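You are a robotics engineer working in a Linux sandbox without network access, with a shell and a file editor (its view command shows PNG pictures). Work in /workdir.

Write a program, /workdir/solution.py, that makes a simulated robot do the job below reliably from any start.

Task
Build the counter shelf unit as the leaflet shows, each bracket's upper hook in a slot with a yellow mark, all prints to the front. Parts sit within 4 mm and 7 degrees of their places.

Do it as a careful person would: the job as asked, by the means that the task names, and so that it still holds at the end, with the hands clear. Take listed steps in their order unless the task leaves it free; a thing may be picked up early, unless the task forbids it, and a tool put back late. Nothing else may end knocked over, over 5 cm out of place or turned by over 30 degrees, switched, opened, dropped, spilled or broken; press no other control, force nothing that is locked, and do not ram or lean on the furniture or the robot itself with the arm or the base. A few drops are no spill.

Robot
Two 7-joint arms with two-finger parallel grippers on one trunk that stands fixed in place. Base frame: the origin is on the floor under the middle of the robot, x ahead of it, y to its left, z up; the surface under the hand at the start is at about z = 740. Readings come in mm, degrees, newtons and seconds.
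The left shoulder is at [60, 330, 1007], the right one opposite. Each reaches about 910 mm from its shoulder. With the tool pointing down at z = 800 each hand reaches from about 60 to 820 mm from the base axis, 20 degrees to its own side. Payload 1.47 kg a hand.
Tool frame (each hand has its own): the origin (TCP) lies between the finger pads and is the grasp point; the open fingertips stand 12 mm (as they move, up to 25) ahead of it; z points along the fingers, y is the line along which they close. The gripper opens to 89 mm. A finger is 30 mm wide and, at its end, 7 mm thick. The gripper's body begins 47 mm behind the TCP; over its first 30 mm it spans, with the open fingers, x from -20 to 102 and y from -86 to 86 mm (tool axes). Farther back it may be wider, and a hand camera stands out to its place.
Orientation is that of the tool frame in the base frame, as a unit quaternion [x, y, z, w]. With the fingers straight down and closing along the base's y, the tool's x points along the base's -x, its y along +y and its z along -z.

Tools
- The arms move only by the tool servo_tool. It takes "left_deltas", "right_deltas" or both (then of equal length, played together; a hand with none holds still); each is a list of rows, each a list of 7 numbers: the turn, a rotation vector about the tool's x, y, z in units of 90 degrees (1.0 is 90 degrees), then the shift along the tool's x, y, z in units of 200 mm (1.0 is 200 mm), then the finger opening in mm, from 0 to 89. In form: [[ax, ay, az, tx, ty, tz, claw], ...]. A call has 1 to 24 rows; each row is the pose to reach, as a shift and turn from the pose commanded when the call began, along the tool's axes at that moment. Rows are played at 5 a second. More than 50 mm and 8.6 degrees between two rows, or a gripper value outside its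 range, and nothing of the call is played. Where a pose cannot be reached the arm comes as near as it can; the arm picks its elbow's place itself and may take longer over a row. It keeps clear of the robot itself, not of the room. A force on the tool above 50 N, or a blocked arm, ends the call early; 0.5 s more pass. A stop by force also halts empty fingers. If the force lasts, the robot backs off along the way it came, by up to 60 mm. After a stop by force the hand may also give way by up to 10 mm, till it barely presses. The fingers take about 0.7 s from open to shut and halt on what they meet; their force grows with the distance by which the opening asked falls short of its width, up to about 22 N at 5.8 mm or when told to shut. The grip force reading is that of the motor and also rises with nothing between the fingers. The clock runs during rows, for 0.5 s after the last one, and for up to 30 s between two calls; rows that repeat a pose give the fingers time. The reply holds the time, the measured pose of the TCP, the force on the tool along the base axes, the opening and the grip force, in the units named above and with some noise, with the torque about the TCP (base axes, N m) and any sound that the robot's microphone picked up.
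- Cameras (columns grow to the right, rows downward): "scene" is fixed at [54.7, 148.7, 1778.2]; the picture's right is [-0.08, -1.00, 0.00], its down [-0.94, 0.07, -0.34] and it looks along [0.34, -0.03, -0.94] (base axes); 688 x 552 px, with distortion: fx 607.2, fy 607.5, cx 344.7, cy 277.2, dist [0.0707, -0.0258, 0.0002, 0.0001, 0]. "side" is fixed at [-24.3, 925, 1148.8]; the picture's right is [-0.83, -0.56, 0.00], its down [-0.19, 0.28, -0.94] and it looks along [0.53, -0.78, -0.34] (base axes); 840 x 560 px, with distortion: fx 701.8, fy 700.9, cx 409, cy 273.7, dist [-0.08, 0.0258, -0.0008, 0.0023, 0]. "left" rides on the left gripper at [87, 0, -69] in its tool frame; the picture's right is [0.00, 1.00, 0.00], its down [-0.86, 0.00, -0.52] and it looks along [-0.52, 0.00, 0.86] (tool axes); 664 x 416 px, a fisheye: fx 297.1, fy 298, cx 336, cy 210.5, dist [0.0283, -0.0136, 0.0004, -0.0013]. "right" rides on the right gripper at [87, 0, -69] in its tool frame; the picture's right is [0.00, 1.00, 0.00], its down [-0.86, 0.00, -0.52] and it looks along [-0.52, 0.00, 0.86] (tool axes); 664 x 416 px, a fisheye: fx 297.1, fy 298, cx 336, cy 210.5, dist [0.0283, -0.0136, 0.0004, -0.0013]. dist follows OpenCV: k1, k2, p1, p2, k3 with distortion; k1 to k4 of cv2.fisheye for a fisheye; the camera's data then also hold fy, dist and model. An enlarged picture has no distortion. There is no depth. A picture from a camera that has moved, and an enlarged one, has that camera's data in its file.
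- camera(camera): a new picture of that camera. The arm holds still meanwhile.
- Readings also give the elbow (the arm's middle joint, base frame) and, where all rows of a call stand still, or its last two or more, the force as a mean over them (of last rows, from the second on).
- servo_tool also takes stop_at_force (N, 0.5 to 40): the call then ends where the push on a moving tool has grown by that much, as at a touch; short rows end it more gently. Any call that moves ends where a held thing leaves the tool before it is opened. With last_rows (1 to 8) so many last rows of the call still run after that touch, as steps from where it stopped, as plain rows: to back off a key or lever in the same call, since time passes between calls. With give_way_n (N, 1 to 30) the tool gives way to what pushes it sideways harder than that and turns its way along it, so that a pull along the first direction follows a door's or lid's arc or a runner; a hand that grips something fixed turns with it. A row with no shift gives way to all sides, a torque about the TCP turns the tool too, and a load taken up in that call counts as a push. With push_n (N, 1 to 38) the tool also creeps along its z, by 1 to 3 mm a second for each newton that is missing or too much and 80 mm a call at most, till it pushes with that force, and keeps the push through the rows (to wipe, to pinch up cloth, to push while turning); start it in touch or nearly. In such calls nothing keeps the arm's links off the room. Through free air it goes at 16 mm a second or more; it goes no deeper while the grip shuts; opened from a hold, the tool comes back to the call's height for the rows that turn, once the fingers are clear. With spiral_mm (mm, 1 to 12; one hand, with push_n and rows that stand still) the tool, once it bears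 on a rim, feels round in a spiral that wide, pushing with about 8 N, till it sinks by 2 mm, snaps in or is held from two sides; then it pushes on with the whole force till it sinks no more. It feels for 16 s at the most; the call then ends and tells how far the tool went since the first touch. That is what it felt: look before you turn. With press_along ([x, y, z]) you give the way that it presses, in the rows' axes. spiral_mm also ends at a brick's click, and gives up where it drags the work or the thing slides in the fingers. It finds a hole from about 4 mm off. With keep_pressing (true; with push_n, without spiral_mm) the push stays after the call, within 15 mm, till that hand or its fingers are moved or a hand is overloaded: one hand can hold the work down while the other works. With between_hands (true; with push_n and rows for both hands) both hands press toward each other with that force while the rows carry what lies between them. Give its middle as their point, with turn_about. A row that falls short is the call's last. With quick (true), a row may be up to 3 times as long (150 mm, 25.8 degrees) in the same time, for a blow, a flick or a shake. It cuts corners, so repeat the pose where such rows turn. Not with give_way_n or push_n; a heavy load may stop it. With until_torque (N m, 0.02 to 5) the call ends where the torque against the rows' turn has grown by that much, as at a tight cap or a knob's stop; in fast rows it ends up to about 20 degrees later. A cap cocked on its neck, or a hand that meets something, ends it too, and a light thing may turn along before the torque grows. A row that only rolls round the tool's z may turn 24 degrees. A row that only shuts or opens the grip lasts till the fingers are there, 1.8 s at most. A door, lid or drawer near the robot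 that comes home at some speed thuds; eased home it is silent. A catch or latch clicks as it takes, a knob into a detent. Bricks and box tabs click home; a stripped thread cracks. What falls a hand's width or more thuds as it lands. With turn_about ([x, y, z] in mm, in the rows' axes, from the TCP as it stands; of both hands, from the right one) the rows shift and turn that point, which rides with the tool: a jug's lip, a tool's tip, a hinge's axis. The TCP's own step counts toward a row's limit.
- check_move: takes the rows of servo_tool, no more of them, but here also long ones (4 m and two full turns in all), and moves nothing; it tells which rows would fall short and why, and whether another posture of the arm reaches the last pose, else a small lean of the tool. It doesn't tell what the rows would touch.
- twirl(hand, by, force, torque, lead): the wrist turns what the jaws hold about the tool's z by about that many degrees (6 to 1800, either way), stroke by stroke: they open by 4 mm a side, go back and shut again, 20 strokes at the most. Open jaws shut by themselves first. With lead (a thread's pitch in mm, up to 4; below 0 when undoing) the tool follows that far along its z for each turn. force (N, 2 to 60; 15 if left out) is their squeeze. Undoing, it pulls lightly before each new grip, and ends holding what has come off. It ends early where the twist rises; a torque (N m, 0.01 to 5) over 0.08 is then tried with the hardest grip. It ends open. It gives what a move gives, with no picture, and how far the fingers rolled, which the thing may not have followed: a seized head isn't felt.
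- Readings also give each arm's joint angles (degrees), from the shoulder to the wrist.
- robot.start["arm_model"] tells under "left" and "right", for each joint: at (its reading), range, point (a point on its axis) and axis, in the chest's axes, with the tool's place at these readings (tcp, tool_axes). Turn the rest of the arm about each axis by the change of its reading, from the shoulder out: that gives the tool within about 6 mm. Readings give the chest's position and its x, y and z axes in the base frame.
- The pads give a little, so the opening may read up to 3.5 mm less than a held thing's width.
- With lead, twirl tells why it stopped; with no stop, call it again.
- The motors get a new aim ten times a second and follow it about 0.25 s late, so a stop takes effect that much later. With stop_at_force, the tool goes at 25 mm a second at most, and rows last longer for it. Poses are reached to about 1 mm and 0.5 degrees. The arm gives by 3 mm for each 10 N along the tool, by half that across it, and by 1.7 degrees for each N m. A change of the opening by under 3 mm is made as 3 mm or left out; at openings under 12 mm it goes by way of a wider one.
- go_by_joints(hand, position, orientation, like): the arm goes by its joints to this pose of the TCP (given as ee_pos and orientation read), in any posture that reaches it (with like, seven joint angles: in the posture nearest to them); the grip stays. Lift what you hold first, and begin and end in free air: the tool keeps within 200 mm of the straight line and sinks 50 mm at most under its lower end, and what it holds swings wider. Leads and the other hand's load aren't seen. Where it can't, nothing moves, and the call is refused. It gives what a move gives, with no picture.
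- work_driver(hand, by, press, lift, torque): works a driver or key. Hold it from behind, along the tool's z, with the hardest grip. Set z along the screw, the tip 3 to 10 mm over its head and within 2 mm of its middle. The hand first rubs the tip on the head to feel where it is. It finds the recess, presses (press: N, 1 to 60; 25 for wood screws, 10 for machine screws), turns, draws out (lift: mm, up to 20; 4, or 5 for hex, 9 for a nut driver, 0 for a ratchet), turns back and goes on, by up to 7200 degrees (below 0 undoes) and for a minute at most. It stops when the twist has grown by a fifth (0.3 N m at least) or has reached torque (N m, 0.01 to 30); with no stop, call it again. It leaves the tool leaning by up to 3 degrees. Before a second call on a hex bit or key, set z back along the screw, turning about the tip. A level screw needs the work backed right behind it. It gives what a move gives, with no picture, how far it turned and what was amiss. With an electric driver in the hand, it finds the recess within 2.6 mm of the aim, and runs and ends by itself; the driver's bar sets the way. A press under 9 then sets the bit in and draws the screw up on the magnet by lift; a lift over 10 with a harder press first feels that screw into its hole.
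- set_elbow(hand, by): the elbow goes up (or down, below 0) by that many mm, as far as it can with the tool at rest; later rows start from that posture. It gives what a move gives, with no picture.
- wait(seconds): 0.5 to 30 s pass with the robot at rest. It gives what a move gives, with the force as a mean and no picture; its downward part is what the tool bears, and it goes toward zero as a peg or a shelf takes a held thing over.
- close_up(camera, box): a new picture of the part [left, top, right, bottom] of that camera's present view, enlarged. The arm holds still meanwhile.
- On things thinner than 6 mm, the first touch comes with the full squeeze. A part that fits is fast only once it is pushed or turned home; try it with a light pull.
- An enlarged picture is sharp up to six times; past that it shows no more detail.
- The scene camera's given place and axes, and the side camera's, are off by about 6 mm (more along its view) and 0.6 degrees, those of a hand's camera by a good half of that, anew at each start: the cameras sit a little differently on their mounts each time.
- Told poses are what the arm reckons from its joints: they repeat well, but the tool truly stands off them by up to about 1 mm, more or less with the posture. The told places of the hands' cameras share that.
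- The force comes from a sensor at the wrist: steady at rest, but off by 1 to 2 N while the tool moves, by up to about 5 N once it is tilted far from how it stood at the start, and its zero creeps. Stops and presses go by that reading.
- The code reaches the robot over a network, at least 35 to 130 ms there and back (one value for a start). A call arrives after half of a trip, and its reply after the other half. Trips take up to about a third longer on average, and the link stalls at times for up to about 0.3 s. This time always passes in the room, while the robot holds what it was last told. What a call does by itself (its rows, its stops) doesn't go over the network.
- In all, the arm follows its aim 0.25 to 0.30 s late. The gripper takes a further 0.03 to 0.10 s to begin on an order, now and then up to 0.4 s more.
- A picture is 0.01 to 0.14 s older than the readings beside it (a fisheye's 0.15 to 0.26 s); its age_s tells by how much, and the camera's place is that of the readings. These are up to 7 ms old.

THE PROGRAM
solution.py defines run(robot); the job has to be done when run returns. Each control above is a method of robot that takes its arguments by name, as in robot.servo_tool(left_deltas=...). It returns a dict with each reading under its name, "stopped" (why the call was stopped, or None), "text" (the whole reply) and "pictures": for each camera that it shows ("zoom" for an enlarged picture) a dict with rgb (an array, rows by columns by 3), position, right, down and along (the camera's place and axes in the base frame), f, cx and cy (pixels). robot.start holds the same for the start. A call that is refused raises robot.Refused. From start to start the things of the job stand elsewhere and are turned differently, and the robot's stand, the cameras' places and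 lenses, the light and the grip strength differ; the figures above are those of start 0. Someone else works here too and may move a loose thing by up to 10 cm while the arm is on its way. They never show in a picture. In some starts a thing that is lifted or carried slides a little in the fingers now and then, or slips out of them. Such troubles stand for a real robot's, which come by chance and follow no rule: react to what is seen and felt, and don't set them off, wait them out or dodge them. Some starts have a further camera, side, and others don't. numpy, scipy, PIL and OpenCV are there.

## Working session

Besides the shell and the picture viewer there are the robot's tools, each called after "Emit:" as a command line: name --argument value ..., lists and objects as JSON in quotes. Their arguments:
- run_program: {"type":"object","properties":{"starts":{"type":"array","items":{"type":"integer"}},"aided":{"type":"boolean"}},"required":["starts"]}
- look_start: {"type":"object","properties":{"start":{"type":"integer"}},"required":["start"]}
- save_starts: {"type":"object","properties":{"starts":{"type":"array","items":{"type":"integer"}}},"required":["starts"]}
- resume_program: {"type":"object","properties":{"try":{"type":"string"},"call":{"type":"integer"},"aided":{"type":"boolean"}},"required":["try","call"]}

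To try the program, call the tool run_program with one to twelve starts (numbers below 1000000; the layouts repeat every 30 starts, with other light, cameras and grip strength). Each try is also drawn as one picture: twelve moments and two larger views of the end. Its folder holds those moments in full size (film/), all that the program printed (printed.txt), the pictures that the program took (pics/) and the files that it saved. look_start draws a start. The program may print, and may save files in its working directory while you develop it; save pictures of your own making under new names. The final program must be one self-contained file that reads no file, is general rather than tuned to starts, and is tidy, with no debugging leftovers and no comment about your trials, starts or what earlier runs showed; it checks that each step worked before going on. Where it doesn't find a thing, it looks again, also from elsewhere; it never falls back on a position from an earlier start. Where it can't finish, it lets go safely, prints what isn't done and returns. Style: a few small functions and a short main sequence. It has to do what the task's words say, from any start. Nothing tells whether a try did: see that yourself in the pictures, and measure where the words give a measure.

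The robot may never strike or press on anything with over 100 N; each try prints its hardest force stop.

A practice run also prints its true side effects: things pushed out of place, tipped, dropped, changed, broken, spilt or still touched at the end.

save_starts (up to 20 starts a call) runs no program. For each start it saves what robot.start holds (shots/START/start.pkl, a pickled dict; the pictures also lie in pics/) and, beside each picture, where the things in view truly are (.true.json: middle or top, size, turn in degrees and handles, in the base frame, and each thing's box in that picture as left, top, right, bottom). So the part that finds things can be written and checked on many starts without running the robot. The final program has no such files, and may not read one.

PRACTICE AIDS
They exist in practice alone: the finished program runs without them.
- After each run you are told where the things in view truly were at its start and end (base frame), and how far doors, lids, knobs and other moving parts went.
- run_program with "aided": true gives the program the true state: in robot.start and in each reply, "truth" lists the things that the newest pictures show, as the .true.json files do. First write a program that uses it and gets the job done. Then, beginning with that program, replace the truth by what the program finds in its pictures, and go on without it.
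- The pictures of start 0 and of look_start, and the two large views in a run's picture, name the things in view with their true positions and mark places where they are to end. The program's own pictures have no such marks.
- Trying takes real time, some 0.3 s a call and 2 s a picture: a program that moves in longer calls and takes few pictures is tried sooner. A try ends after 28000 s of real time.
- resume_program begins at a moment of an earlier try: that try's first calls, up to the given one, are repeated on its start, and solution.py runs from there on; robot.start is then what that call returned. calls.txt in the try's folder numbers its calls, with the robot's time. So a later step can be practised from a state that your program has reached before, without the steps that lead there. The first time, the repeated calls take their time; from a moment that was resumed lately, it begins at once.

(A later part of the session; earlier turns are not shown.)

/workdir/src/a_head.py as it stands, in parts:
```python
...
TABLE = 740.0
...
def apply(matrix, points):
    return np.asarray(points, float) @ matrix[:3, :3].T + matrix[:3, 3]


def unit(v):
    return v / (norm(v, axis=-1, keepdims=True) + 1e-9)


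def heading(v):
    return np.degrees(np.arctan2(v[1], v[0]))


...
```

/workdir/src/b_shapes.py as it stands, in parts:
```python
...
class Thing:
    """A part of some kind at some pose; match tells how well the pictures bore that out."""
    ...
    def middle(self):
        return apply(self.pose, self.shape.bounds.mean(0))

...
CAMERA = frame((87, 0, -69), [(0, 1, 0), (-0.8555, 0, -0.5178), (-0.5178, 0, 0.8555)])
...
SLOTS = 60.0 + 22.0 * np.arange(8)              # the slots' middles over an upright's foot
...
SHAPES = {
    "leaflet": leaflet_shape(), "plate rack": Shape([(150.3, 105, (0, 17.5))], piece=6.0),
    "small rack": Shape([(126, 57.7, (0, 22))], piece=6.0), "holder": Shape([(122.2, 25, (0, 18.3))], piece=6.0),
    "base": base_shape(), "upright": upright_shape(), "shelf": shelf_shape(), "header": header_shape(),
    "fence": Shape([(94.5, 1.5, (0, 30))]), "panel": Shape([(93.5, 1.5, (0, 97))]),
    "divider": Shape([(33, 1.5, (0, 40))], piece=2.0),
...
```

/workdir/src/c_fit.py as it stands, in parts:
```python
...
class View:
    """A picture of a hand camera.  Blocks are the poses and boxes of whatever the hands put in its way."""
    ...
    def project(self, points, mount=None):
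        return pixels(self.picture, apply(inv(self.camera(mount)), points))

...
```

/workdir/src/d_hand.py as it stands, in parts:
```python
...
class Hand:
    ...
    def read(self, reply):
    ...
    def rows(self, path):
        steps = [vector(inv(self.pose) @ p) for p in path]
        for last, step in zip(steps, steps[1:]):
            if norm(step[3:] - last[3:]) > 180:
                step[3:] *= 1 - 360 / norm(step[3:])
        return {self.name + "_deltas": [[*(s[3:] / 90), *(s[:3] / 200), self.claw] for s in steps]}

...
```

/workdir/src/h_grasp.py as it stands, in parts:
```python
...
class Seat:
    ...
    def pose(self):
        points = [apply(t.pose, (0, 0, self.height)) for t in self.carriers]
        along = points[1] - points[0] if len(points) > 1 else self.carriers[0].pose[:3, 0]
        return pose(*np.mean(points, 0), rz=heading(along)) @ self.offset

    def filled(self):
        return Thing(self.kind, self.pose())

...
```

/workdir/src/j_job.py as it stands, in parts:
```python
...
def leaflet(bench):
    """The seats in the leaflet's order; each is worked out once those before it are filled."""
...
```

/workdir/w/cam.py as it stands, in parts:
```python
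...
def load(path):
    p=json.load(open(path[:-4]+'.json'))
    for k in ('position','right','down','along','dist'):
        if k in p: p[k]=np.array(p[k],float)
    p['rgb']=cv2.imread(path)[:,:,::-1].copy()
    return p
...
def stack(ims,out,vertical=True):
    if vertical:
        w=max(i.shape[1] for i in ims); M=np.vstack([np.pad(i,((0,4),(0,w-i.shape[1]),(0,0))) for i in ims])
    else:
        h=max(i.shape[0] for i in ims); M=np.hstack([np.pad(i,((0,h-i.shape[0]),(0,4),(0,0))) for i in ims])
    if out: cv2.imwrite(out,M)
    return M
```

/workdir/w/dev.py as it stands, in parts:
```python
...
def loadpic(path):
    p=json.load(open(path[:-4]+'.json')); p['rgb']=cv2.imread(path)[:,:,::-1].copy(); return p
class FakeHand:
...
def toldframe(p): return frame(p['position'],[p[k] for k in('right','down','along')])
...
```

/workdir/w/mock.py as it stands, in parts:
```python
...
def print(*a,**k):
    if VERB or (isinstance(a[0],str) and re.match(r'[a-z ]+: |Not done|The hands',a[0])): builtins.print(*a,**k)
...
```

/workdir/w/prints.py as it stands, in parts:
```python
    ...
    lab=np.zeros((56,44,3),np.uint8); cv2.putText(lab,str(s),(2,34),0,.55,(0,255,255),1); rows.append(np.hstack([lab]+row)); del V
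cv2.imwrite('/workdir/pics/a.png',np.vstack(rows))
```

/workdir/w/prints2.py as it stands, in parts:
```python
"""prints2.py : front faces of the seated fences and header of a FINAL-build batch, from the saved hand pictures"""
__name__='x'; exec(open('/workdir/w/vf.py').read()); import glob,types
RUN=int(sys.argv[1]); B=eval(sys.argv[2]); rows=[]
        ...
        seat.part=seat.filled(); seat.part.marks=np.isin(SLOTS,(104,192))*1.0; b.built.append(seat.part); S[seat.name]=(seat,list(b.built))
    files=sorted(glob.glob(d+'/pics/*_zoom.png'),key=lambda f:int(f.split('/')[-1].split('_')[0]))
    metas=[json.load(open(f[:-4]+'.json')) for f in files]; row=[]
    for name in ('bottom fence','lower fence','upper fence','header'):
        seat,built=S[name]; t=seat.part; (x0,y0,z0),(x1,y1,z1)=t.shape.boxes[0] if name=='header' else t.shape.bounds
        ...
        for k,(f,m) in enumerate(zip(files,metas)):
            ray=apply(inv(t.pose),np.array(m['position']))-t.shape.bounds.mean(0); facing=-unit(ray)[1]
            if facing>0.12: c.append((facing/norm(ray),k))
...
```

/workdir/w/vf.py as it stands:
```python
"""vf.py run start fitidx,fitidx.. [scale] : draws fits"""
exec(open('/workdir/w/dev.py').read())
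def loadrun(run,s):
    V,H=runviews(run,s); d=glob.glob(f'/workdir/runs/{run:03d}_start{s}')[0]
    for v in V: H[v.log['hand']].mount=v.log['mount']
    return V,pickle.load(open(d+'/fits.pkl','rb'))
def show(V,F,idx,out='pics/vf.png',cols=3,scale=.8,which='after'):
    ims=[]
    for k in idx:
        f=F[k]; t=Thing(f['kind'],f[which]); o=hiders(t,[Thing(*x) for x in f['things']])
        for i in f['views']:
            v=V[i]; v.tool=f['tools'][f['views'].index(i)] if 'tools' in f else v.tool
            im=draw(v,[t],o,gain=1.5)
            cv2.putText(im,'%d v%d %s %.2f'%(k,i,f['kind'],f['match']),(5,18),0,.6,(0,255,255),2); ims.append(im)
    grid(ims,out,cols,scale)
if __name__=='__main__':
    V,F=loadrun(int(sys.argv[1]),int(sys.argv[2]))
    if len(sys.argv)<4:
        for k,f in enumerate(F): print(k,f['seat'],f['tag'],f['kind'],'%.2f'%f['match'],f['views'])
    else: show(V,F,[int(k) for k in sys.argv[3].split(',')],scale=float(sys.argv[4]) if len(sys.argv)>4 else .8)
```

View /workdir/pics/prints48.png

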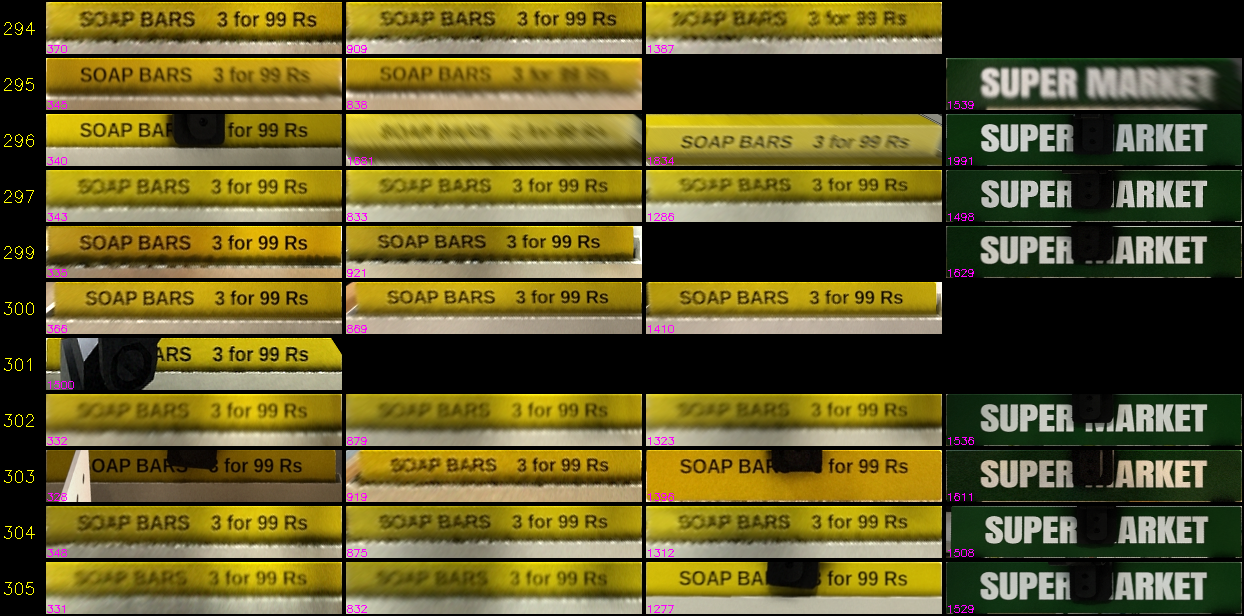

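```bash
cd /workdir && cat > /tmp/p3.py <<'EOF'
__name__='x'; exec(open('/workdir/w/vf.py').read()); import glob,types
B={295:(589,150,-179),299:(493,102,-87),300:(544,154,8),301:(545,182,-180)}; rows=[]
for s,name in ((295,'upper fence'),(299,'upper fence'),(300,'header'),(301,'bottom fence'),(301,'lower fence'),(301,'upper fence'),(301,'header')):
    x,y,yaw=B[s]; d=f'/workdir/runs/048_start{s}'
    base=Thing('base',np.eye(4)); base.pose=pose(x,y,TABLE,rz=yaw)@pose(*-base.shape.bounds.mean(0)[:2],0)
    b=types.SimpleNamespace(built=[base]); S={}
    for seat in leaflet(b):
        seat.part=seat.filled(); seat.part.marks=np.isin(SLOTS,(104,192))*1.0; b.built.append(seat.part); S[seat.name]=(seat,list(b.built))
    files=sorted(glob.glob(d+'/pics/*_zoom.png'),key=lambda f:int(f.split('/')[-1].split('_')[0]))
    seat,built=S[name]; t=seat.part; (x0,y0,z0),(x1,y1,z1)=t.shape.boxes[0] if name=='header' else t.shape.bounds
    X,Z=np.meshgrid(np.linspace(x0-8,x1+8,296),np.linspace(z1+10,z0-10,80)); P=np.stack([X,0*X+y0,Z],-1).reshape(-1,3); c=[]
    lo,hi={'bottom fence':(0.18,0.5),'lower fence':(0.5,0.78),'upper fence':(0.8,1),'header':(0.96,1)}[name]
    N=int(files[-1].split('/')[-1].split('_')[0])
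    for f in files:
        n=int(f.split('/')[-1].split('_')[0])
        if not lo*N<=n<=hi*N: continue
        m=json.load(open(f[:-4]+'.json')); ray=apply(inv(t.pose),np.array(m['position']))-t.shape.bounds.mean(0); facing=-unit(ray)[1]
        if facing<0.05: continue
        p=loadpic(f); v=View(p,FakeHand(),toldframe(p)@inv(CAMERA),[])
        uv=v.project(apply(t.pose,P)).reshape(80,296,2).astype(np.float32)
        im=cv2.remap(np.ascontiguousarray(p['rgb'][...,2::-1]),uv[...,0],uv[...,1],cv2.INTER_LINEAR).astype(float)
        tint=(im[...,1]>1.3*im[...,2]) if name=='header' else (im[...,2]>1.6*im[...,0])&(im[...,1]>1.5*im[...,0])
        if tint.mean()>0.1: c.append((facing/norm(ray)*tint.mean(),n,np.clip(im*200/np.percentile(im,95),0,255)))
    row=[]
    for q,n,im in (sorted(c,key=lambda c:-c[0])[:4]+[(0,0,np.zeros((80,296,3)))]*4)[:4]:
        tile=np.zeros((84,300,3),np.uint8); tile[2:82,2:298]=im; cv2.putText(tile,f'{s} {name} {n}',(2,80),0,.38,(255,0,255),1); row.append(tile)
    rows.append(np.hstack(row))
cv2.imwrite('/workdir/pics/a.png',np.vstack(rows))
EOF
OMP_NUM_THREADS=1 python3 /tmp/p3.py
```

```text
(no output)
```

View /workdir/pics/a.png

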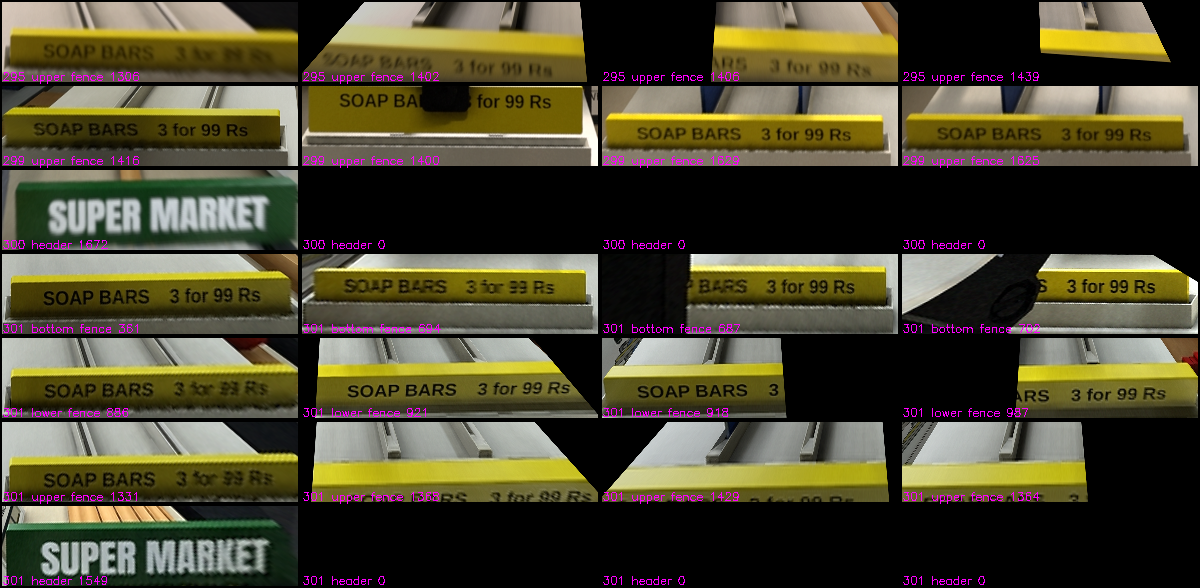

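```bash
cd /workdir && cat > /tmp/m48.py <<'EOF'
__name__='x'; exec(open('/workdir/w/vf.py').read()); import types
T={294:"516 164 -89|u 562 270 864 -89;p 563 165 831 91;u 564 60 864 -89;p 562 164 928 91;b 511 270 924 -89;d 508 130 971 -179;b 515 59 836 -89;d 509 129 883 1;s 504 164 950 -89;f 459 163 778 -89;b 512 270 836 -89;d 509 199 883 -179;b 514 59 924 -89;d 506 200 971 -179;s 505 164 862 -89",
295:"589 150 -179|u 695 104 864 -179;p 590 102 831 1;u 485 101 864 -179;p 590 104 928 1;b 694 154 924 -179;d 625 159 883 91;b 484 152 924 -179;d 625 158 971 90;s 590 162 950 -180;f 590 203 964 -180;b 484 151 836 -179;d 556 159 971 -90;b 694 153 836 -179;d 555 159 883 -89;s 589 162 862 -179",
296:"537 109 20|u 422 118 864 20;p 520 153 831 20;u 620 189 864 20;p 522 153 928 20;b 439 72 836 20;d 507 88 883 -70;b 637 142 924 20;d 573 113 971 110;s 541 98 862 20;f 555 60 876 20;b 440 71 924 20;d 508 89 971 -70;b 636 142 836 20;d 572 113 883 -70;s 541 98 950 20",
297:"504 217 -90|u 551 112 864 -90;p 549 217 928 90;u 551 322 864 -90;p 551 217 831 90;b 500 323 924 -90;d 496 182 971 180;b 500 113 924 -90;d 496 252 971 180;s 493 217 950 -90;f 447 217 778 -90;b 501 113 836 -90;d 498 183 883 -180;b 501 323 836 -90;d 498 253 883 -180;s 494 218 862 -90",
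299:"493 102 -87|u 545 0 864 -87;p 539 104 928 -87;u 535 210 864 -87;p 541 106 831 -87;b 495 -3 924 -87;d 486 137 883 -178;b 486 207 836 -87;d 488 69 883 -177;s 483 101 950 -87;f 437 99 778 -87;b 496 -2 836 -87;d 488 66 971 3;b 485 207 924 -87;d 484 137 971 -177;s 484 103 862 -88",
300:"544 154 8|u 642 216 864 8;p 538 199 928 -172;u 434 186 864 8;p 537 201 831 8;b 441 136 924 9;d 580 150 971 98;b 441 137 836 8;d 510 140 971 98;s 546 143 950 8;f 552 102 964 8;b 649 166 924 8;d 580 151 883 -81;b 649 167 836 8;d 511 141 883 -81;s 546 143 862 9",
301:"545 182 -180|u 650 135 864 -180;p 546 136 928 -180;u 440 135 864 -180;p 545 135 831 0;b 440 185 924 -180;d 510 192 971 -90;b 650 185 924 -180;d 581 192 971 -90;s 546 193 862 -180;f 545 239 778 -180;b 440 184 836 -180;d 510 190 883 -90;b 650 184 836 180;d 580 190 883 90;s 545 195 950 -180",
302:"488 205 -92|u 532 99 864 -92;p 536 203 831 88;u 538 309 864 -92;p 534 203 928 89;b 482 101 924 -92;d 477 170 971 179;b 488 310 924 -92;d 480 240 971 178;s 476 205 950 -92;f 431 206 778 -92;b 489 311 836 -92;d 480 170 883 -2;b 483 101 836 -92;d 481 240 883 178;s 478 205 862 -92",
303:"581 69 -6|u 690 105 864 -6;p 585 114 928 -6;u 481 126 864 -6;p 585 116 831 -6;b 475 77 836 -6;d 546 63 971 84;b 685 56 836 -6;d 545 64 883 85;s 581 57 950 -6;f 575 12 778 -6;b 476 76 924 -5;d 617 57 971 84;b 685 55 924 -5;d 614 58 883 -96;s 579 58 862 -6",
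304:"524 79 -88|u 566 186 864 -88;p 570 80 928 -87;u 576 -24 864 -88;p 571 80 831 -88;b 517 183 836 -87;d 516 114 883 -177;b 526 -27 836 -88;d 519 42 883 -177;s 515 78 862 -87;f 467 76 778 -87;b 525 -27 924 -87;d 517 44 971 -177;b 516 183 924 -88;d 514 114 971 -177;s 513 78 950 -87",
305:"495 172 -88|u 539 278 864 -88;p 542 173 831 92;u 545 68 864 -88;p 541 173 928 92;b 489 277 924 -88;d 488 136 971 1;b 494 66 924 -88;d 488 136 883 -179;s 483 172 950 -89;f 437 170 778 -88;b 490 277 836 -88;d 485 208 971 -179;b 495 67 836 -89;d 486 207 883 -179;s 484 172 862 -89"}
for s,txt in T.items():
    head,rest=txt.split('|'); x,y,yaw=map(float,head.split())
    base=Thing('base',np.eye(4)); base.pose=pose(x,y,TABLE,rz=yaw)@pose(*-base.shape.bounds.mean(0)[:2],0)
    b=types.SimpleNamespace(built=[base])
    for seat in leaflet(b):
        seat.part=seat.filled(); seat.part.marks=np.isin(SLOTS,(104,192))*1.0; b.built.append(seat.part)
    worst=(0,);turn=0
    for e in rest.split(';'):
        k,*v=e.split(); v=np.array(v,float)
        t=min((t for t in b.built[1:] if t.kind[0]==k),key=lambda t:norm(t.middle()-v[:3]))
        per=180 if k in 'pd' else 360
        turn=max(turn,abs((v[3]-heading(t.pose[:3,0])+per/2)%per-per/2)); worst=max(worst,(round(norm(t.middle()-v[:3]),1),t.kind,tuple((v[:3]-t.middle()).round(1))))
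    print(s,worst,round(turn,1))
EOF
python3 /tmp/m48.py; head -5 runs/048_start296/calls.txt | cut -c1-200; ls runs/048_start296/film
```

```text
294 (np.float64(3.7), 'bracket', (np.float64(-3.6), np.float64(-0.0), np.float64(-0.9))) 90.0
295 (np.float64(4.5), 'fence', (np.float64(1.9), np.float64(3.4), np.float64(-2.2))) 90.0
296 (np.float64(3.4), 'fence', (np.float64(1.0), np.float64(-2.4), np.float64(-2.2))) 90.0
297 (np.float64(4.0), 'panel', (np.float64(-4.0), np.float64(0.0), np.float64(-0.5))) 90.0
299 (np.float64(3.4), 'bracket', (np.float64(-3.2), np.float64(-0.1), np.float64(-0.9))) 90.0
300 (np.float64(3.8), 'fence', (np.float64(1.1), np.float64(-2.9), np.float64(-2.2))) 90.0
301 (np.float64(4.4), 'shelf', (np.float64(0.0), np.float64(4.4), np.float64(-0.7))) 90.0
302 (np.float64(3.7), 'divider', (np.float64(-3.6), np.float64(-0.2), np.float64(-0.8))) 90.0
303 (np.float64(3.9), 'panel', (np.float64(-1.1), np.float64(-3.7), np.float64(-0.5))) 90.0
304 (np.float64(4.3), 'bracket', (np.float64(-4.1), np.float64(-0.9), np.float64(-0.9))) 90.0
305 (np.float64(4.6), 'bracket', (np.float64(-4.4), np.float64(-1.1), np.float64(-0.9))) 91.0
1 1.0 s servo_tool
2 2.1 s servo_tool
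3 2.3 s check_move
4 7.7 s servo_tool
5 9.7 s servo_tool
00_0s.png
01_49s.png
02_166s.png
03_264s.png
04_414s.png
05_633s.png
06_964s.png
07_1193s.png
08_1467s.png
09_1809s.png
10_2341s.png
11_2759s.png
```

```bash
cd /workdir && python3 - <<'EOF'
src=open('/tmp/m48.py').read().split("for s,txt in T.items():")[0]
exec(src)
R=collections.defaultdict(list)
print(SHAPES['base'].bounds)
for s,txt in T.items():
    head,rest=txt.split('|'); x,y,yaw=map(float,head.split())
    E=[(e.split()[0],np.array(e.split()[1:],float)) for e in rest.split(';')]
    U=np.array([v for k,v in E if k=='u']); al=U[1,:2]-U[0,:2]; a=np.degrees(np.arctan2(al[1],al[0])); a=yaw+((a-yaw+90)%180-90)
    base=Thing('base',pose(*U[:,:2].mean(0),TABLE,rz=a)); R['base middle'].append(np.r_[apply(inv(base.pose),(x,y,TABLE)),0])
    b=types.SimpleNamespace(built=[base])
    for seat in leaflet(b):
        seat.part=seat.filled(); seat.part.marks=np.isin(SLOTS,(104,192))*1.0; b.built.append(seat.part)
    for k,v in E:
        t=min((t for t in b.built[1:] if t.kind[0]==k),key=lambda t:norm(t.middle()-v[:3])); per=180 if k in 'pd' else 360
        R[t.kind+' %d'%t.middle()[2]].append(np.r_[(v[:3]-t.middle())@base.pose[:3,:3],(v[3]+90*(k=='b')-heading(t.pose[:3,0])+per/2)%per-per/2])
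for k,v in sorted(R.items()):
    v=np.array(v); print('%-12s n %2d  median'%(k,len(v)),np.median(v,0),' max off nominal %.1f mm %.1f deg'%(norm(v[:,:3],axis=1).max(),np.abs(v[:,3]).max()),' off median %.1f'%norm(v[:,:3]-np.median(v[:,:3],0),axis=1).max())
EOF
awk '$2>880 && $2<1500' runs/048_start296/calls.txt | awk '{print $1,$2,$4}' | grep -v "check_move\|servo" | tr '\n' ';' | cut -c1-3000
```

```text
[[-125. -114.    0.]
 [ 125.   16.   43.]]
base middle  n 11  median [  0.04 -47.01   0.     0.  ]  max off nominal 47.5 mm 0.0 deg  off median 0.9
bracket 836  n 22  median [-0.1   0.08 -0.9   0.  ]  max off nominal 1.5 mm 0.7 deg  off median 1.2
bracket 924  n 22  median [ 0.16 -0.92 -0.9   0.27]  max off nominal 2.2 mm 0.8 deg  off median 1.4
divider 883  n 22  median [-0.29  0.2  -0.8   0.18]  max off nominal 2.9 mm 0.8 deg  off median 2.7
divider 971  n 22  median [-0.   -0.64 -0.8   0.  ]  max off nominal 2.7 mm 0.8 deg  off median 2.5
fence 778    n  8  median [0.02 0.89 0.   0.14]  max off nominal 2.0 mm 0.5 deg  off median 1.4
fence 878    n  1  median [ 0.44 -0.89 -2.2   0.27]  max off nominal 2.4 mm 0.3 deg  off median 0.0
fence 966    n  2  median [-0.86 -1.64 -2.2  -0.51]  max off nominal 3.2 mm 0.8 deg  off median 0.6
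panel 831    n 11  median [ 0.   0.  -0.5  0. ]  max off nominal 1.5 mm 0.7 deg  off median 1.4
panel 928    n 11  median [-0.   -1.05 -0.5   0.27]  max off nominal 2.1 mm 0.6 deg  off median 1.0
shelf 862    n 11  median [-0.36 -0.35 -0.7   0.  ]  max off nominal 2.0 mm 0.8 deg  off median 2.0
shelf 950    n 11  median [ 0.09 -1.34 -0.7   0.  ]  max off nominal 2.5 mm 0.8 deg  off median 2.2
upright 864  n 22  median [0. 0. 0. 0.]  max off nominal 0.2 mm 0.7 deg  off median 0.2
575 881.9 wait;576 882.0 close_up;582 895.7 wait;583 895.8 close_up;586 902.4 wait;587 902.5 close_up;591 910.4 wait;592 910.5 close_up;594 913.7 wait;595 913.8 close_up;604 924.1 wait;605 924.2 close_up;614 941.6 wait;615 941.7 close_up;618 946.2 wait;619 946.3 close_up;624 958.4 wait;625 958.5 close_up;638 971.5 wait;639 971.5 close_up;642 978.9 wait;643 979.0 close_up;652 993.8 wait;653 993.9 close_up;656 997.6 wait;657 997.6 close_up;661 1006.3 wait;662 1006.3 close_up;665 1013.0 wait;666 1013.1 close_up;674 1032.2 wait;675 1032.3 close_up;677 1034.8 wait;678 1034.9 close_up;687 1044.9 wait;688 1045.0 close_up;696 1065.3 set_elbow;698 1067.8 wait;699 1067.8 close_up;702 1071.4 wait;703 1071.4 close_up;706 1075.3 wait;707 1075.4 close_up;710 1078.4 wait;711 1078.6 close_up;716 1088.1 set_elbow;717 1089.2 wait;718 1089.2 close_up;731 1102.4 wait;732 1102.5 close_up;736 1111.3 wait;737 1111.4 close_up;750 1124.7 wait;751 1124.8 close_up;755 1133.8 wait;756 1133.8 close_up;769 1147.0 wait;770 1147.1 close_up;774 1156.0 wait;775 1156.0 close_up;787 1168.5 wait;788 1168.5 close_up;796 1183.5 set_elbow;802 1195.4 wait;803 1195.5 close_up;806 1198.6 wait;807 1198.9 close_up;810 1202.8 wait;811 1202.8 close_up;814 1205.7 wait;815 1205.8 close_up;820 1215.0 set_elbow;821 1216.0 wait;822 1216.1 close_up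;830 1224.9 wait;831 1225.0 close_up;835 1233.7 wait;836 1233.8 close_up;849 1246.8 wait;850 1246.9 close_up;854 1255.7 wait;855 1255.7 close_up;868 1270.6 wait;869 1270.7 close_up;873 1279.5 wait;874 1279.6 close_up;885 1291.2 wait;886 1291.3 close_up;894 1306.2 set_elbow;900 1317.9 wait;901 1317.9 close_up;904 1321.5 wait;905 1321.6 close_up;908 1326.4 wait;909 1326.4 close_up;912 1329.4 wait;913 1329.5 close_up;918 1337.7 set_elbow;919 1338.7 wait;920 1339.0 close_up;933 1351.9 wait;934 1352.0 close_up;938 1361.2 wait;939 1361.2 close_up;952 1374.4 wait;953 1374.5 close_up;957 1383.5 wait;958 1383.5 close_up;971 1396.9 wait;972 1397.0 close_up;976 1405.7 wait;977 1405.8 close_up;990 1419.2 wait;991 1419.2 close_up;999 1435.1 set_elbow;1005 1447.7 wait;1006 1447.7 close_up;1009 1450.5 wait;1010 1450.6 close_up;1013 1454.5 wait;1014 1454.5 close_up;1017 1458.3 wait;1018 1458.4 close_up;1023 1467.3 set_elbow;1024 1468.3 wait;1025 1468.4 close_up;1038 1481.7 wait;1039 1481.8 close_up;1042 1487.8 wait;1043 1487.9 close_up;1049 1497.9 wait;1050 1497.9 close_up;
```

```bash
cd /workdir && ls runs/048_start296/pics/*.png | sed 's/.*\///' | sort -n | awk -F_ '$1>700 && $1<1120' | tr '\n' ' '; python3 - <<'EOF'
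import cv2,glob,numpy as np
fs=sorted(glob.glob('/workdir/runs/048_start296/pics/*_zoom.png'),key=lambda f:int(f.split('/')[-1].split('_')[0]))
n=lambda f:int(f.split('/')[-1].split('_')[0])
sel=[f for f in fs if 735<=n(f)<=830][:6]+[f for f in fs if 1045<=n(f)<=1095][:6]
T=[]
for f in sel:
    im=cv2.imread(f); s=min(420/im.shape[1],330/im.shape[0]); im=cv2.resize(im,None,fx=s,fy=s,interpolation=cv2.INTER_AREA)
    t=np.zeros((330,420,3),np.uint8); t[:im.shape[0],:im.shape[1]]=im; cv2.putText(t,str(n(f)),(4,18),0,.6,(0,0,255),2); T.append(t)
while len(T)%3: T.append(0*T[0])
cv2.imwrite('/workdir/pics/a.png',np.vstack([np.hstack(T[i:i+3]) for i in range(0,len(T),3)]))
EOF
```

```text
703_zoom.png 707_zoom.png 712_zoom.png 716_zoom.png 726_zoom.png 729_zoom.png 739_zoom.png 750_zoom.png 754_zoom.png 759_zoom.png 763_zoom.png 770_zoom.png 784_zoom.png 789_zoom.png 803_zoom.png 809_zoom.png 823_zoom.png 828_zoom.png 841_zoom.png 857_zoom.png 861_zoom.png 865_zoom.png 869_zoom.png 876_zoom.png 885_zoom.png 890_zoom.png 904_zoom.png 909_zoom.png 924_zoom.png 929_zoom.png 941_zoom.png 956_zoom.png 960_zoom.png 965_zoom.png 969_zoom.png 976_zoom.png 990_zoom.png 995_zoom.png 1009_zoom.png 1014_zoom.png 1029_zoom.png 1034_zoom.png 1048_zoom.png 1063_zoom.png 1067_zoom.png 1071_zoom.png 1075_zoom.png 1083_zoom.png 1097_zoom.png 1101_zoom.png 1108_zoom.png 1111_zoom.png 1117_zoom.png 
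```

View /workdir/pics/a.png

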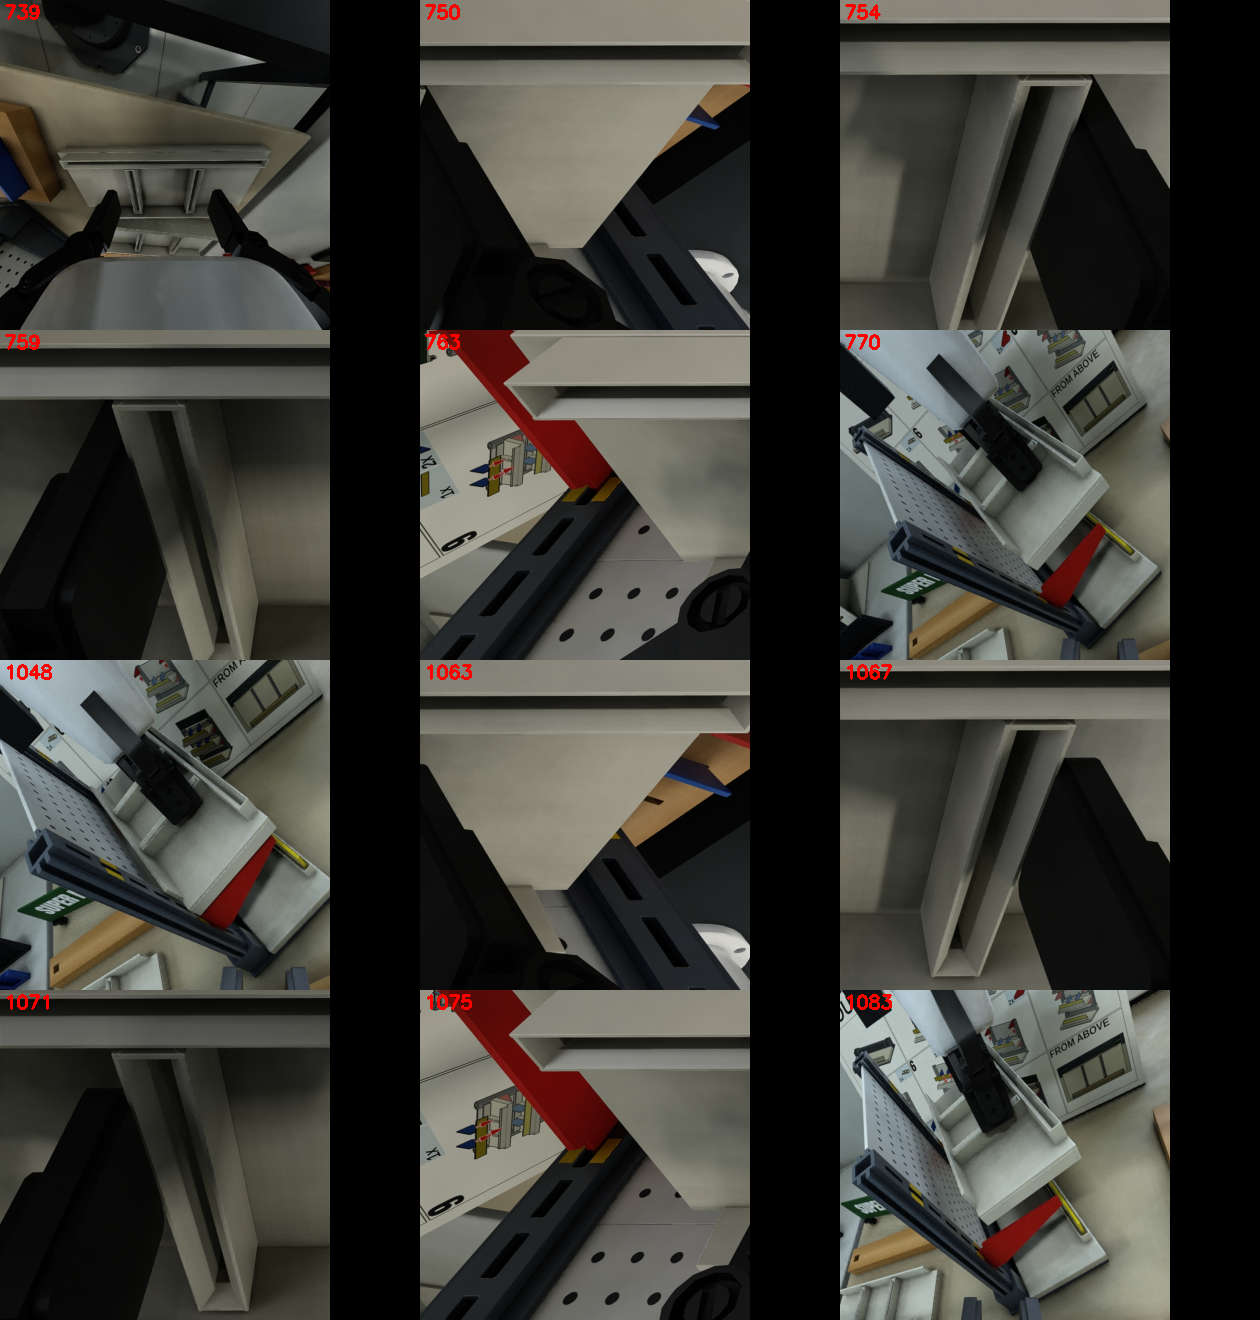

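```bash
cd /workdir && sed -n 724,792p runs/048_start296/calls.txt | awk '{printf "%s:%s:%s ", $1,$2,substr($4,1,5)}'; echo; grep -n "def locate" -A22 src/*.py | cut -d- -f3- ; python3 - <<'EOF'
import cv2,glob,numpy as np
T=[]
for n in (770,784,789,803,809,823,1083,1097,1101):
    im=cv2.imread(f'/workdir/runs/048_start296/pics/{n}_zoom.png'); s=min(430/im.shape[1],430/im.shape[0]); im=cv2.resize(im,None,fx=s,fy=s,interpolation=cv2.INTER_AREA)
    im=(255*(im/255)**0.7).astype(np.uint8)
    t=np.zeros((430,430,3),np.uint8); t[:im.shape[0],:im.shape[1]]=im; cv2.putText(t,str(n),(4,18),0,.6,(0,0,255),2); T.append(t)
cv2.imwrite('/workdir/pics/a.png',np.vstack([np.hstack(T[i:i+3]) for i in range(0,len(T),3)]))
EOF
```

```text
724:1095.2:servo 725:1096.1:servo 726:1097.3:servo 727:1098.3:servo 728:1099.3:servo 729:1100.5:servo 730:1101.3:servo 731:1102.4:wait 732:1102.5:close 733:1104.0:servo 734:1107.3:servo 735:1110.3:servo 736:1111.3:wait 737:1111.4:close 738:1113.2:servo 739:1114.0:servo 740:1114.8:servo 741:1115.6:servo 742:1116.5:servo 743:1117.3:servo 744:1118.1:servo 745:1119.3:servo 746:1120.5:servo 747:1121.6:servo 748:1122.6:servo 749:1123.6:servo 750:1124.7:wait 751:1124.8:close 752:1126.5:servo 753:1129.7:servo 754:1132.7:servo 755:1133.8:wait 756:1133.8:close 757:1135.5:servo 758:1136.3:servo 759:1137.2:servo 760:1138.0:servo 761:1138.8:servo 762:1139.6:servo 763:1140.4:servo 764:1141.6:servo 765:1142.9:servo 766:1143.9:servo 767:1145.0:servo 768:1146.0:servo 769:1147.0:wait 770:1147.1:close 771:1148.7:servo 772:1151.9:servo 773:1154.9:servo 774:1156.0:wait 775:1156.0:close 776:1157.8:servo 777:1158.6:servo 778:1159.5:servo 779:1160.3:servo 780:1161.1:servo 781:1162.1:servo 782:1163.3:servo 783:1164.3:servo 784:1165.5:servo 785:1166.6:servo 786:1167.4:servo 787:1168.5:wait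 788:1168.5:close 789:1170.2:servo 790:1173.4:servo 791:1176.4:servo 792:1177.5:servo 
src/f_find.py:266:def locate(thing, views, others, spread, lifts=()):
    """Fit a held part where it is expected or, if the views clearly say so, about so much higher or far off."""
    def merit(found):
        return credit(found, views, others) + 0.06 * (found is best)

    best = fit(thing, views, others, spread)
    best = max([best, *(fit(Thing(thing.kind, pose(z=up) @ thing.pose), views, others, 2 * spread) for up in lifts)], key=merit)
    for wider in (5, 10, 10):
        best = max(best, fit(thing, views, others, wider * spread), key=merit)
        if best.match > FOUND + 0.05:
            break
    return best


def puzzle_out(part, views, others, rounds):
    """The pose of a part that lies anyhow, by fits from a guess that is lowered, turned over and jolted at random."""
    middle, places = pose(*part.shape.bounds.mean(0)), [pose(z=-drop) @ part.pose for drop in (0, 12, 24)]
    part = Thing(part.kind, part.pose)
    for jolt in np.minimum(range(rounds), 1):
        fits = [fit(Thing(part.kind, place), views, others, scope(part, 7)) for place in places]
        part = max([part, *fits], key=lambda t: credit(t, views, others))
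        places = [part.pose @ flip @ middle @ pose(*jolt * RANDOM.normal(size=6) * scope(part, 7)) @ inv(middle)
                  for flip in flips(part.kind)]
```

View /workdir/pics/a.png

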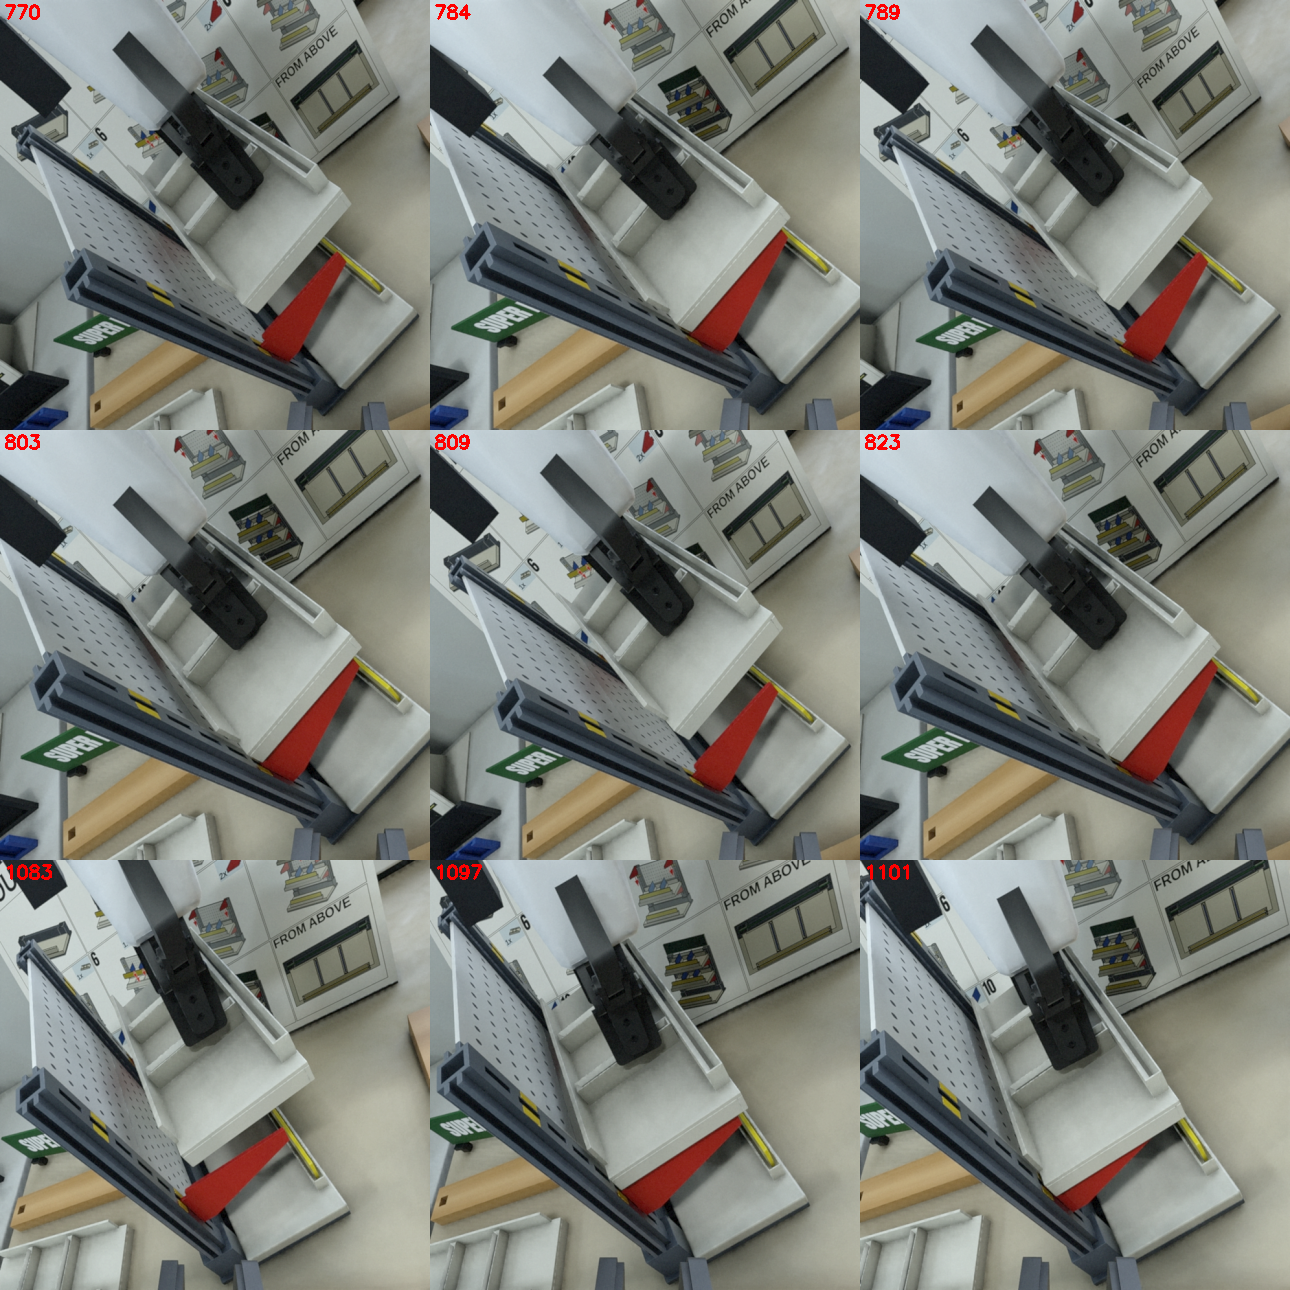

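```bash
cd /workdir && python3 - <<'EOF'
import glob,re,collections
C=collections.Counter(); ex=[]
for f in sorted(glob.glob('runs/04[0234]_start*/log.txt')):
    t=open(f).read()
    for sec in t.split('\n== ')[1:]:
        name=sec.split(' call')[0]; ev=[]
        for l in sec.split('\n'):
            if l.startswith('   at '): ev.append('A')
            elif l.startswith('  felt') and (not ev or ev[-1]!='F'): ev.append('F')
            elif 'fit held' in l: ev.append(l.split('held')[1].split(' v ')[0].strip())
        n=ev.count('A'); C[name.split()[-1],n]+=1
        if n>=3: ex.append((f.split('/')[1],name,ev))
print(sorted(C.items()))
for e in ex:
    print(e[0],e[1])
    for x in e[2][:14]: print('    ',x)
EOF
```

```text
[(('bracket', 1), 161), (('bracket', 2), 10), (('bracket', 3), 2), (('bracket', 4), 1), (('divider', 1), 166), (('divider', 2), 4), (('fence', 0), 1), (('fence', 1), 118), (('fence', 2), 11), (('header', 1), 40), (('header', 2), 2), (('panel', 1), 83), (('panel', 2), 5), (('shelf', 1), 78), (('shelf', 2), 5), (('shelf', 3), 2), (('shelf', 5), 1), (('upright', 1), 82), (('upright', 2), 4), (('upright', 6), 2)]
040_start242 lower left bracket
     bracket 0.61 [ 0.29 -0.   -0.73 -0.   -0.51  0.  ]
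     A
     bracket 0.63 [ 0.13 -0.    0.55 -0.   -0.13  0.  ]
     F
     bracket 0.58 [-1.05  0.    0.67 -0.   -0.08  0.  ]
     F
     bracket 0.63 [-0.32 -0.    0.48  0.   -0.17  0.  ]
     A
     bracket 0.62 [-0.22 -0.    0.44 -0.   -0.23  0.  ]
     F
     bracket 0.56 [-1.08  0.    0.62 -0.   -0.21  0.  ]
     F
     bracket 0.61 [-0.31 -0.    0.16 -0.   -0.3   0.  ]
     A
040_start242 lower shelf
     shelf 0.63 [ 0.    0.95 -1.74 -0.08  0.   -0.  ]
     A
     shelf 0.58 [ 0.    1.72 -0.49  0.22  0.   -0.  ]
     F
     shelf 0.62 [-0.   -1.34  0.91 -0.18  0.   -0.  ]
     A
     shelf 0.59 [ 0.    1.34 -1.24  0.18  0.   -0.  ]
     F
     shelf 0.62 [-0.   -1.25  0.79 -0.23  0.   -0.  ]
     A
     shelf 0.60 [ 0.    0.11  0.3  -0.04  0.   -0.  ]
     F
     shelf 0.60 [ 0.   -0.17 -0.32  0.09  0.   -0.  ]
040_start243 lower right bracket
     bracket 0.71 [ 0.56  0.   -0.43 -0.   -0.04 -0.  ]
     A
     bracket 0.66 [ 0.56  0.   -0.58  0.   -0.03 -0.  ]
     F
     bracket 0.62 [-0.55  0.    0.07  0.    0.02 -0.  ]
     F
     bracket 0.70 [ 0.7   0.   -0.4   0.   -0.08 -0.  ]
     A
     bracket 0.66 [ 0.65  0.   -0.43  0.   -0.09 -0.  ]
     F
     bracket 0.60 [-1.26  0.    0.01 -0.    0.03 -0.  ]
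     F
     bracket 0.69 [ 0.72  0.   -0.47  0.   -0.05 -0.  ]
     A
042_start257 right upright
     upright 0.65 [ 1.64 -0.    6.97 -0.   -0.23 -0.01]
     A
     upright 0.54 [ 0.16 -0.   -0.46 -0.   -0.03 -0.  ]
     F
     upright 0.52 [ 0.38 -0.   -0.84  0.    0.07 -0.  ]
     F
     upright 0.66 [-0.27 -0.   -0.58  0.    0.06 -0.  ]
     A
     upright 0.54 [-1.    0.    1.13 -0.    0.26 -0.  ]
     F
     upright 0.51 [ 0.36 -0.   -0.78  0.   -0.13 -0.  ]
     F
     upright 0.65 [-0.48 -0.   -0.98  0.    0.15 -0.  ]
     A
042_start261 left upright
     upright 0.66 [-0.1  -0.   -0.34  0.    0.17 -0.  ]
     A
     upright 0.67 [-0.25 -0.    0.13  0.    0.14 -0.  ]
     F
     upright 0.56 [ 1.57  0.   -0.99 -0.   -0.12 -0.  ]
     F
     upright 0.56 [-0.56 -0.   -1.93  0.    0.23 -0.  ]
     A
     upright 0.54 [ 0.03 -0.    0.41  0.   -0.   -0.  ]
     F
     upright 0.54 [ 1.6   0.    0.27  0.   -0.38 -0.  ]
     F
     upright 0.56 [-0.3  -0.   -0.5   0.    0.11 -0.  ]
     A
043_start262 upper left bracket
     bracket 0.54 [ 0.88 -0.   -2.91  0.01  1.92  0.  ]
     A
     bracket 0.59 [-0.19  0.    0.42  0.    0.01 -0.  ]
     F
     bracket 0.61 [-2.07  0.    0.16  0.01 -0.03 -0.  ]
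     F
     bracket 0.55 [ 2.04  0.   -0.02  0.   -0.05 -0.  ]
     A
     bracket 0.59 [-0.08  0.    0.42  0.   -0.04  0.  ]
     F
     bracket 0.58 [-0.45  0.    0.33  0.   -0.07 -0.  ]
     F
     bracket 0.54 [ 0.06  0.    0.3   0.   -0.11  0.  ]
     A
043_start271 lower shelf
     shelf 0.52 [-0.    0.84  1.03  0.27 -0.   -0.  ]
     A
     shelf 0.59 [-0.    1.2   2.16  0.15 -0.    0.  ]
     F
     shelf 0.51 [ 0.   -2.94 -0.23  0.2  -0.   -0.  ]
     A
     shelf 0.61 [-0.    3.07  0.43 -0.1  -0.    0.  ]
     F
     shelf 0.49 [ 0.   -2.53  0.07  0.15 -0.   -0.  ]
     A
     shelf 0.56 [-0.   -0.37 -0.87  0.02 -0.   -0.  ]
     F
     shelf 0.64 [-0.    2.61  0.1  -0.17 -0.    0.  ]
044_start283 lower shelf
     shelf 0.54 [-0.    0.4  -0.45 -0.23 -0.    0.  ]
     A
     shelf 0.58 [-0.    2.8  -0.86 -0.28 -0.    0.  ]
     F
     shelf 0.55 [ 0.   -2.28 -0.14  0.1  -0.    0.  ]
     A
     shelf 0.58 [-0.    2.52  0.1  -0.07 -0.    0.  ]
     F
     shelf 0.54 [ 0.   -2.39  0.08 -0.01 -0.    0.  ]
     A
     shelf 0.57 [-0.    2.4  -0.17 -0.03 -0.    0.  ]
     F
     shelf 0.52 [ 0.   -2.76  0.41 -0.01 -0.    0.  ]
     A
```

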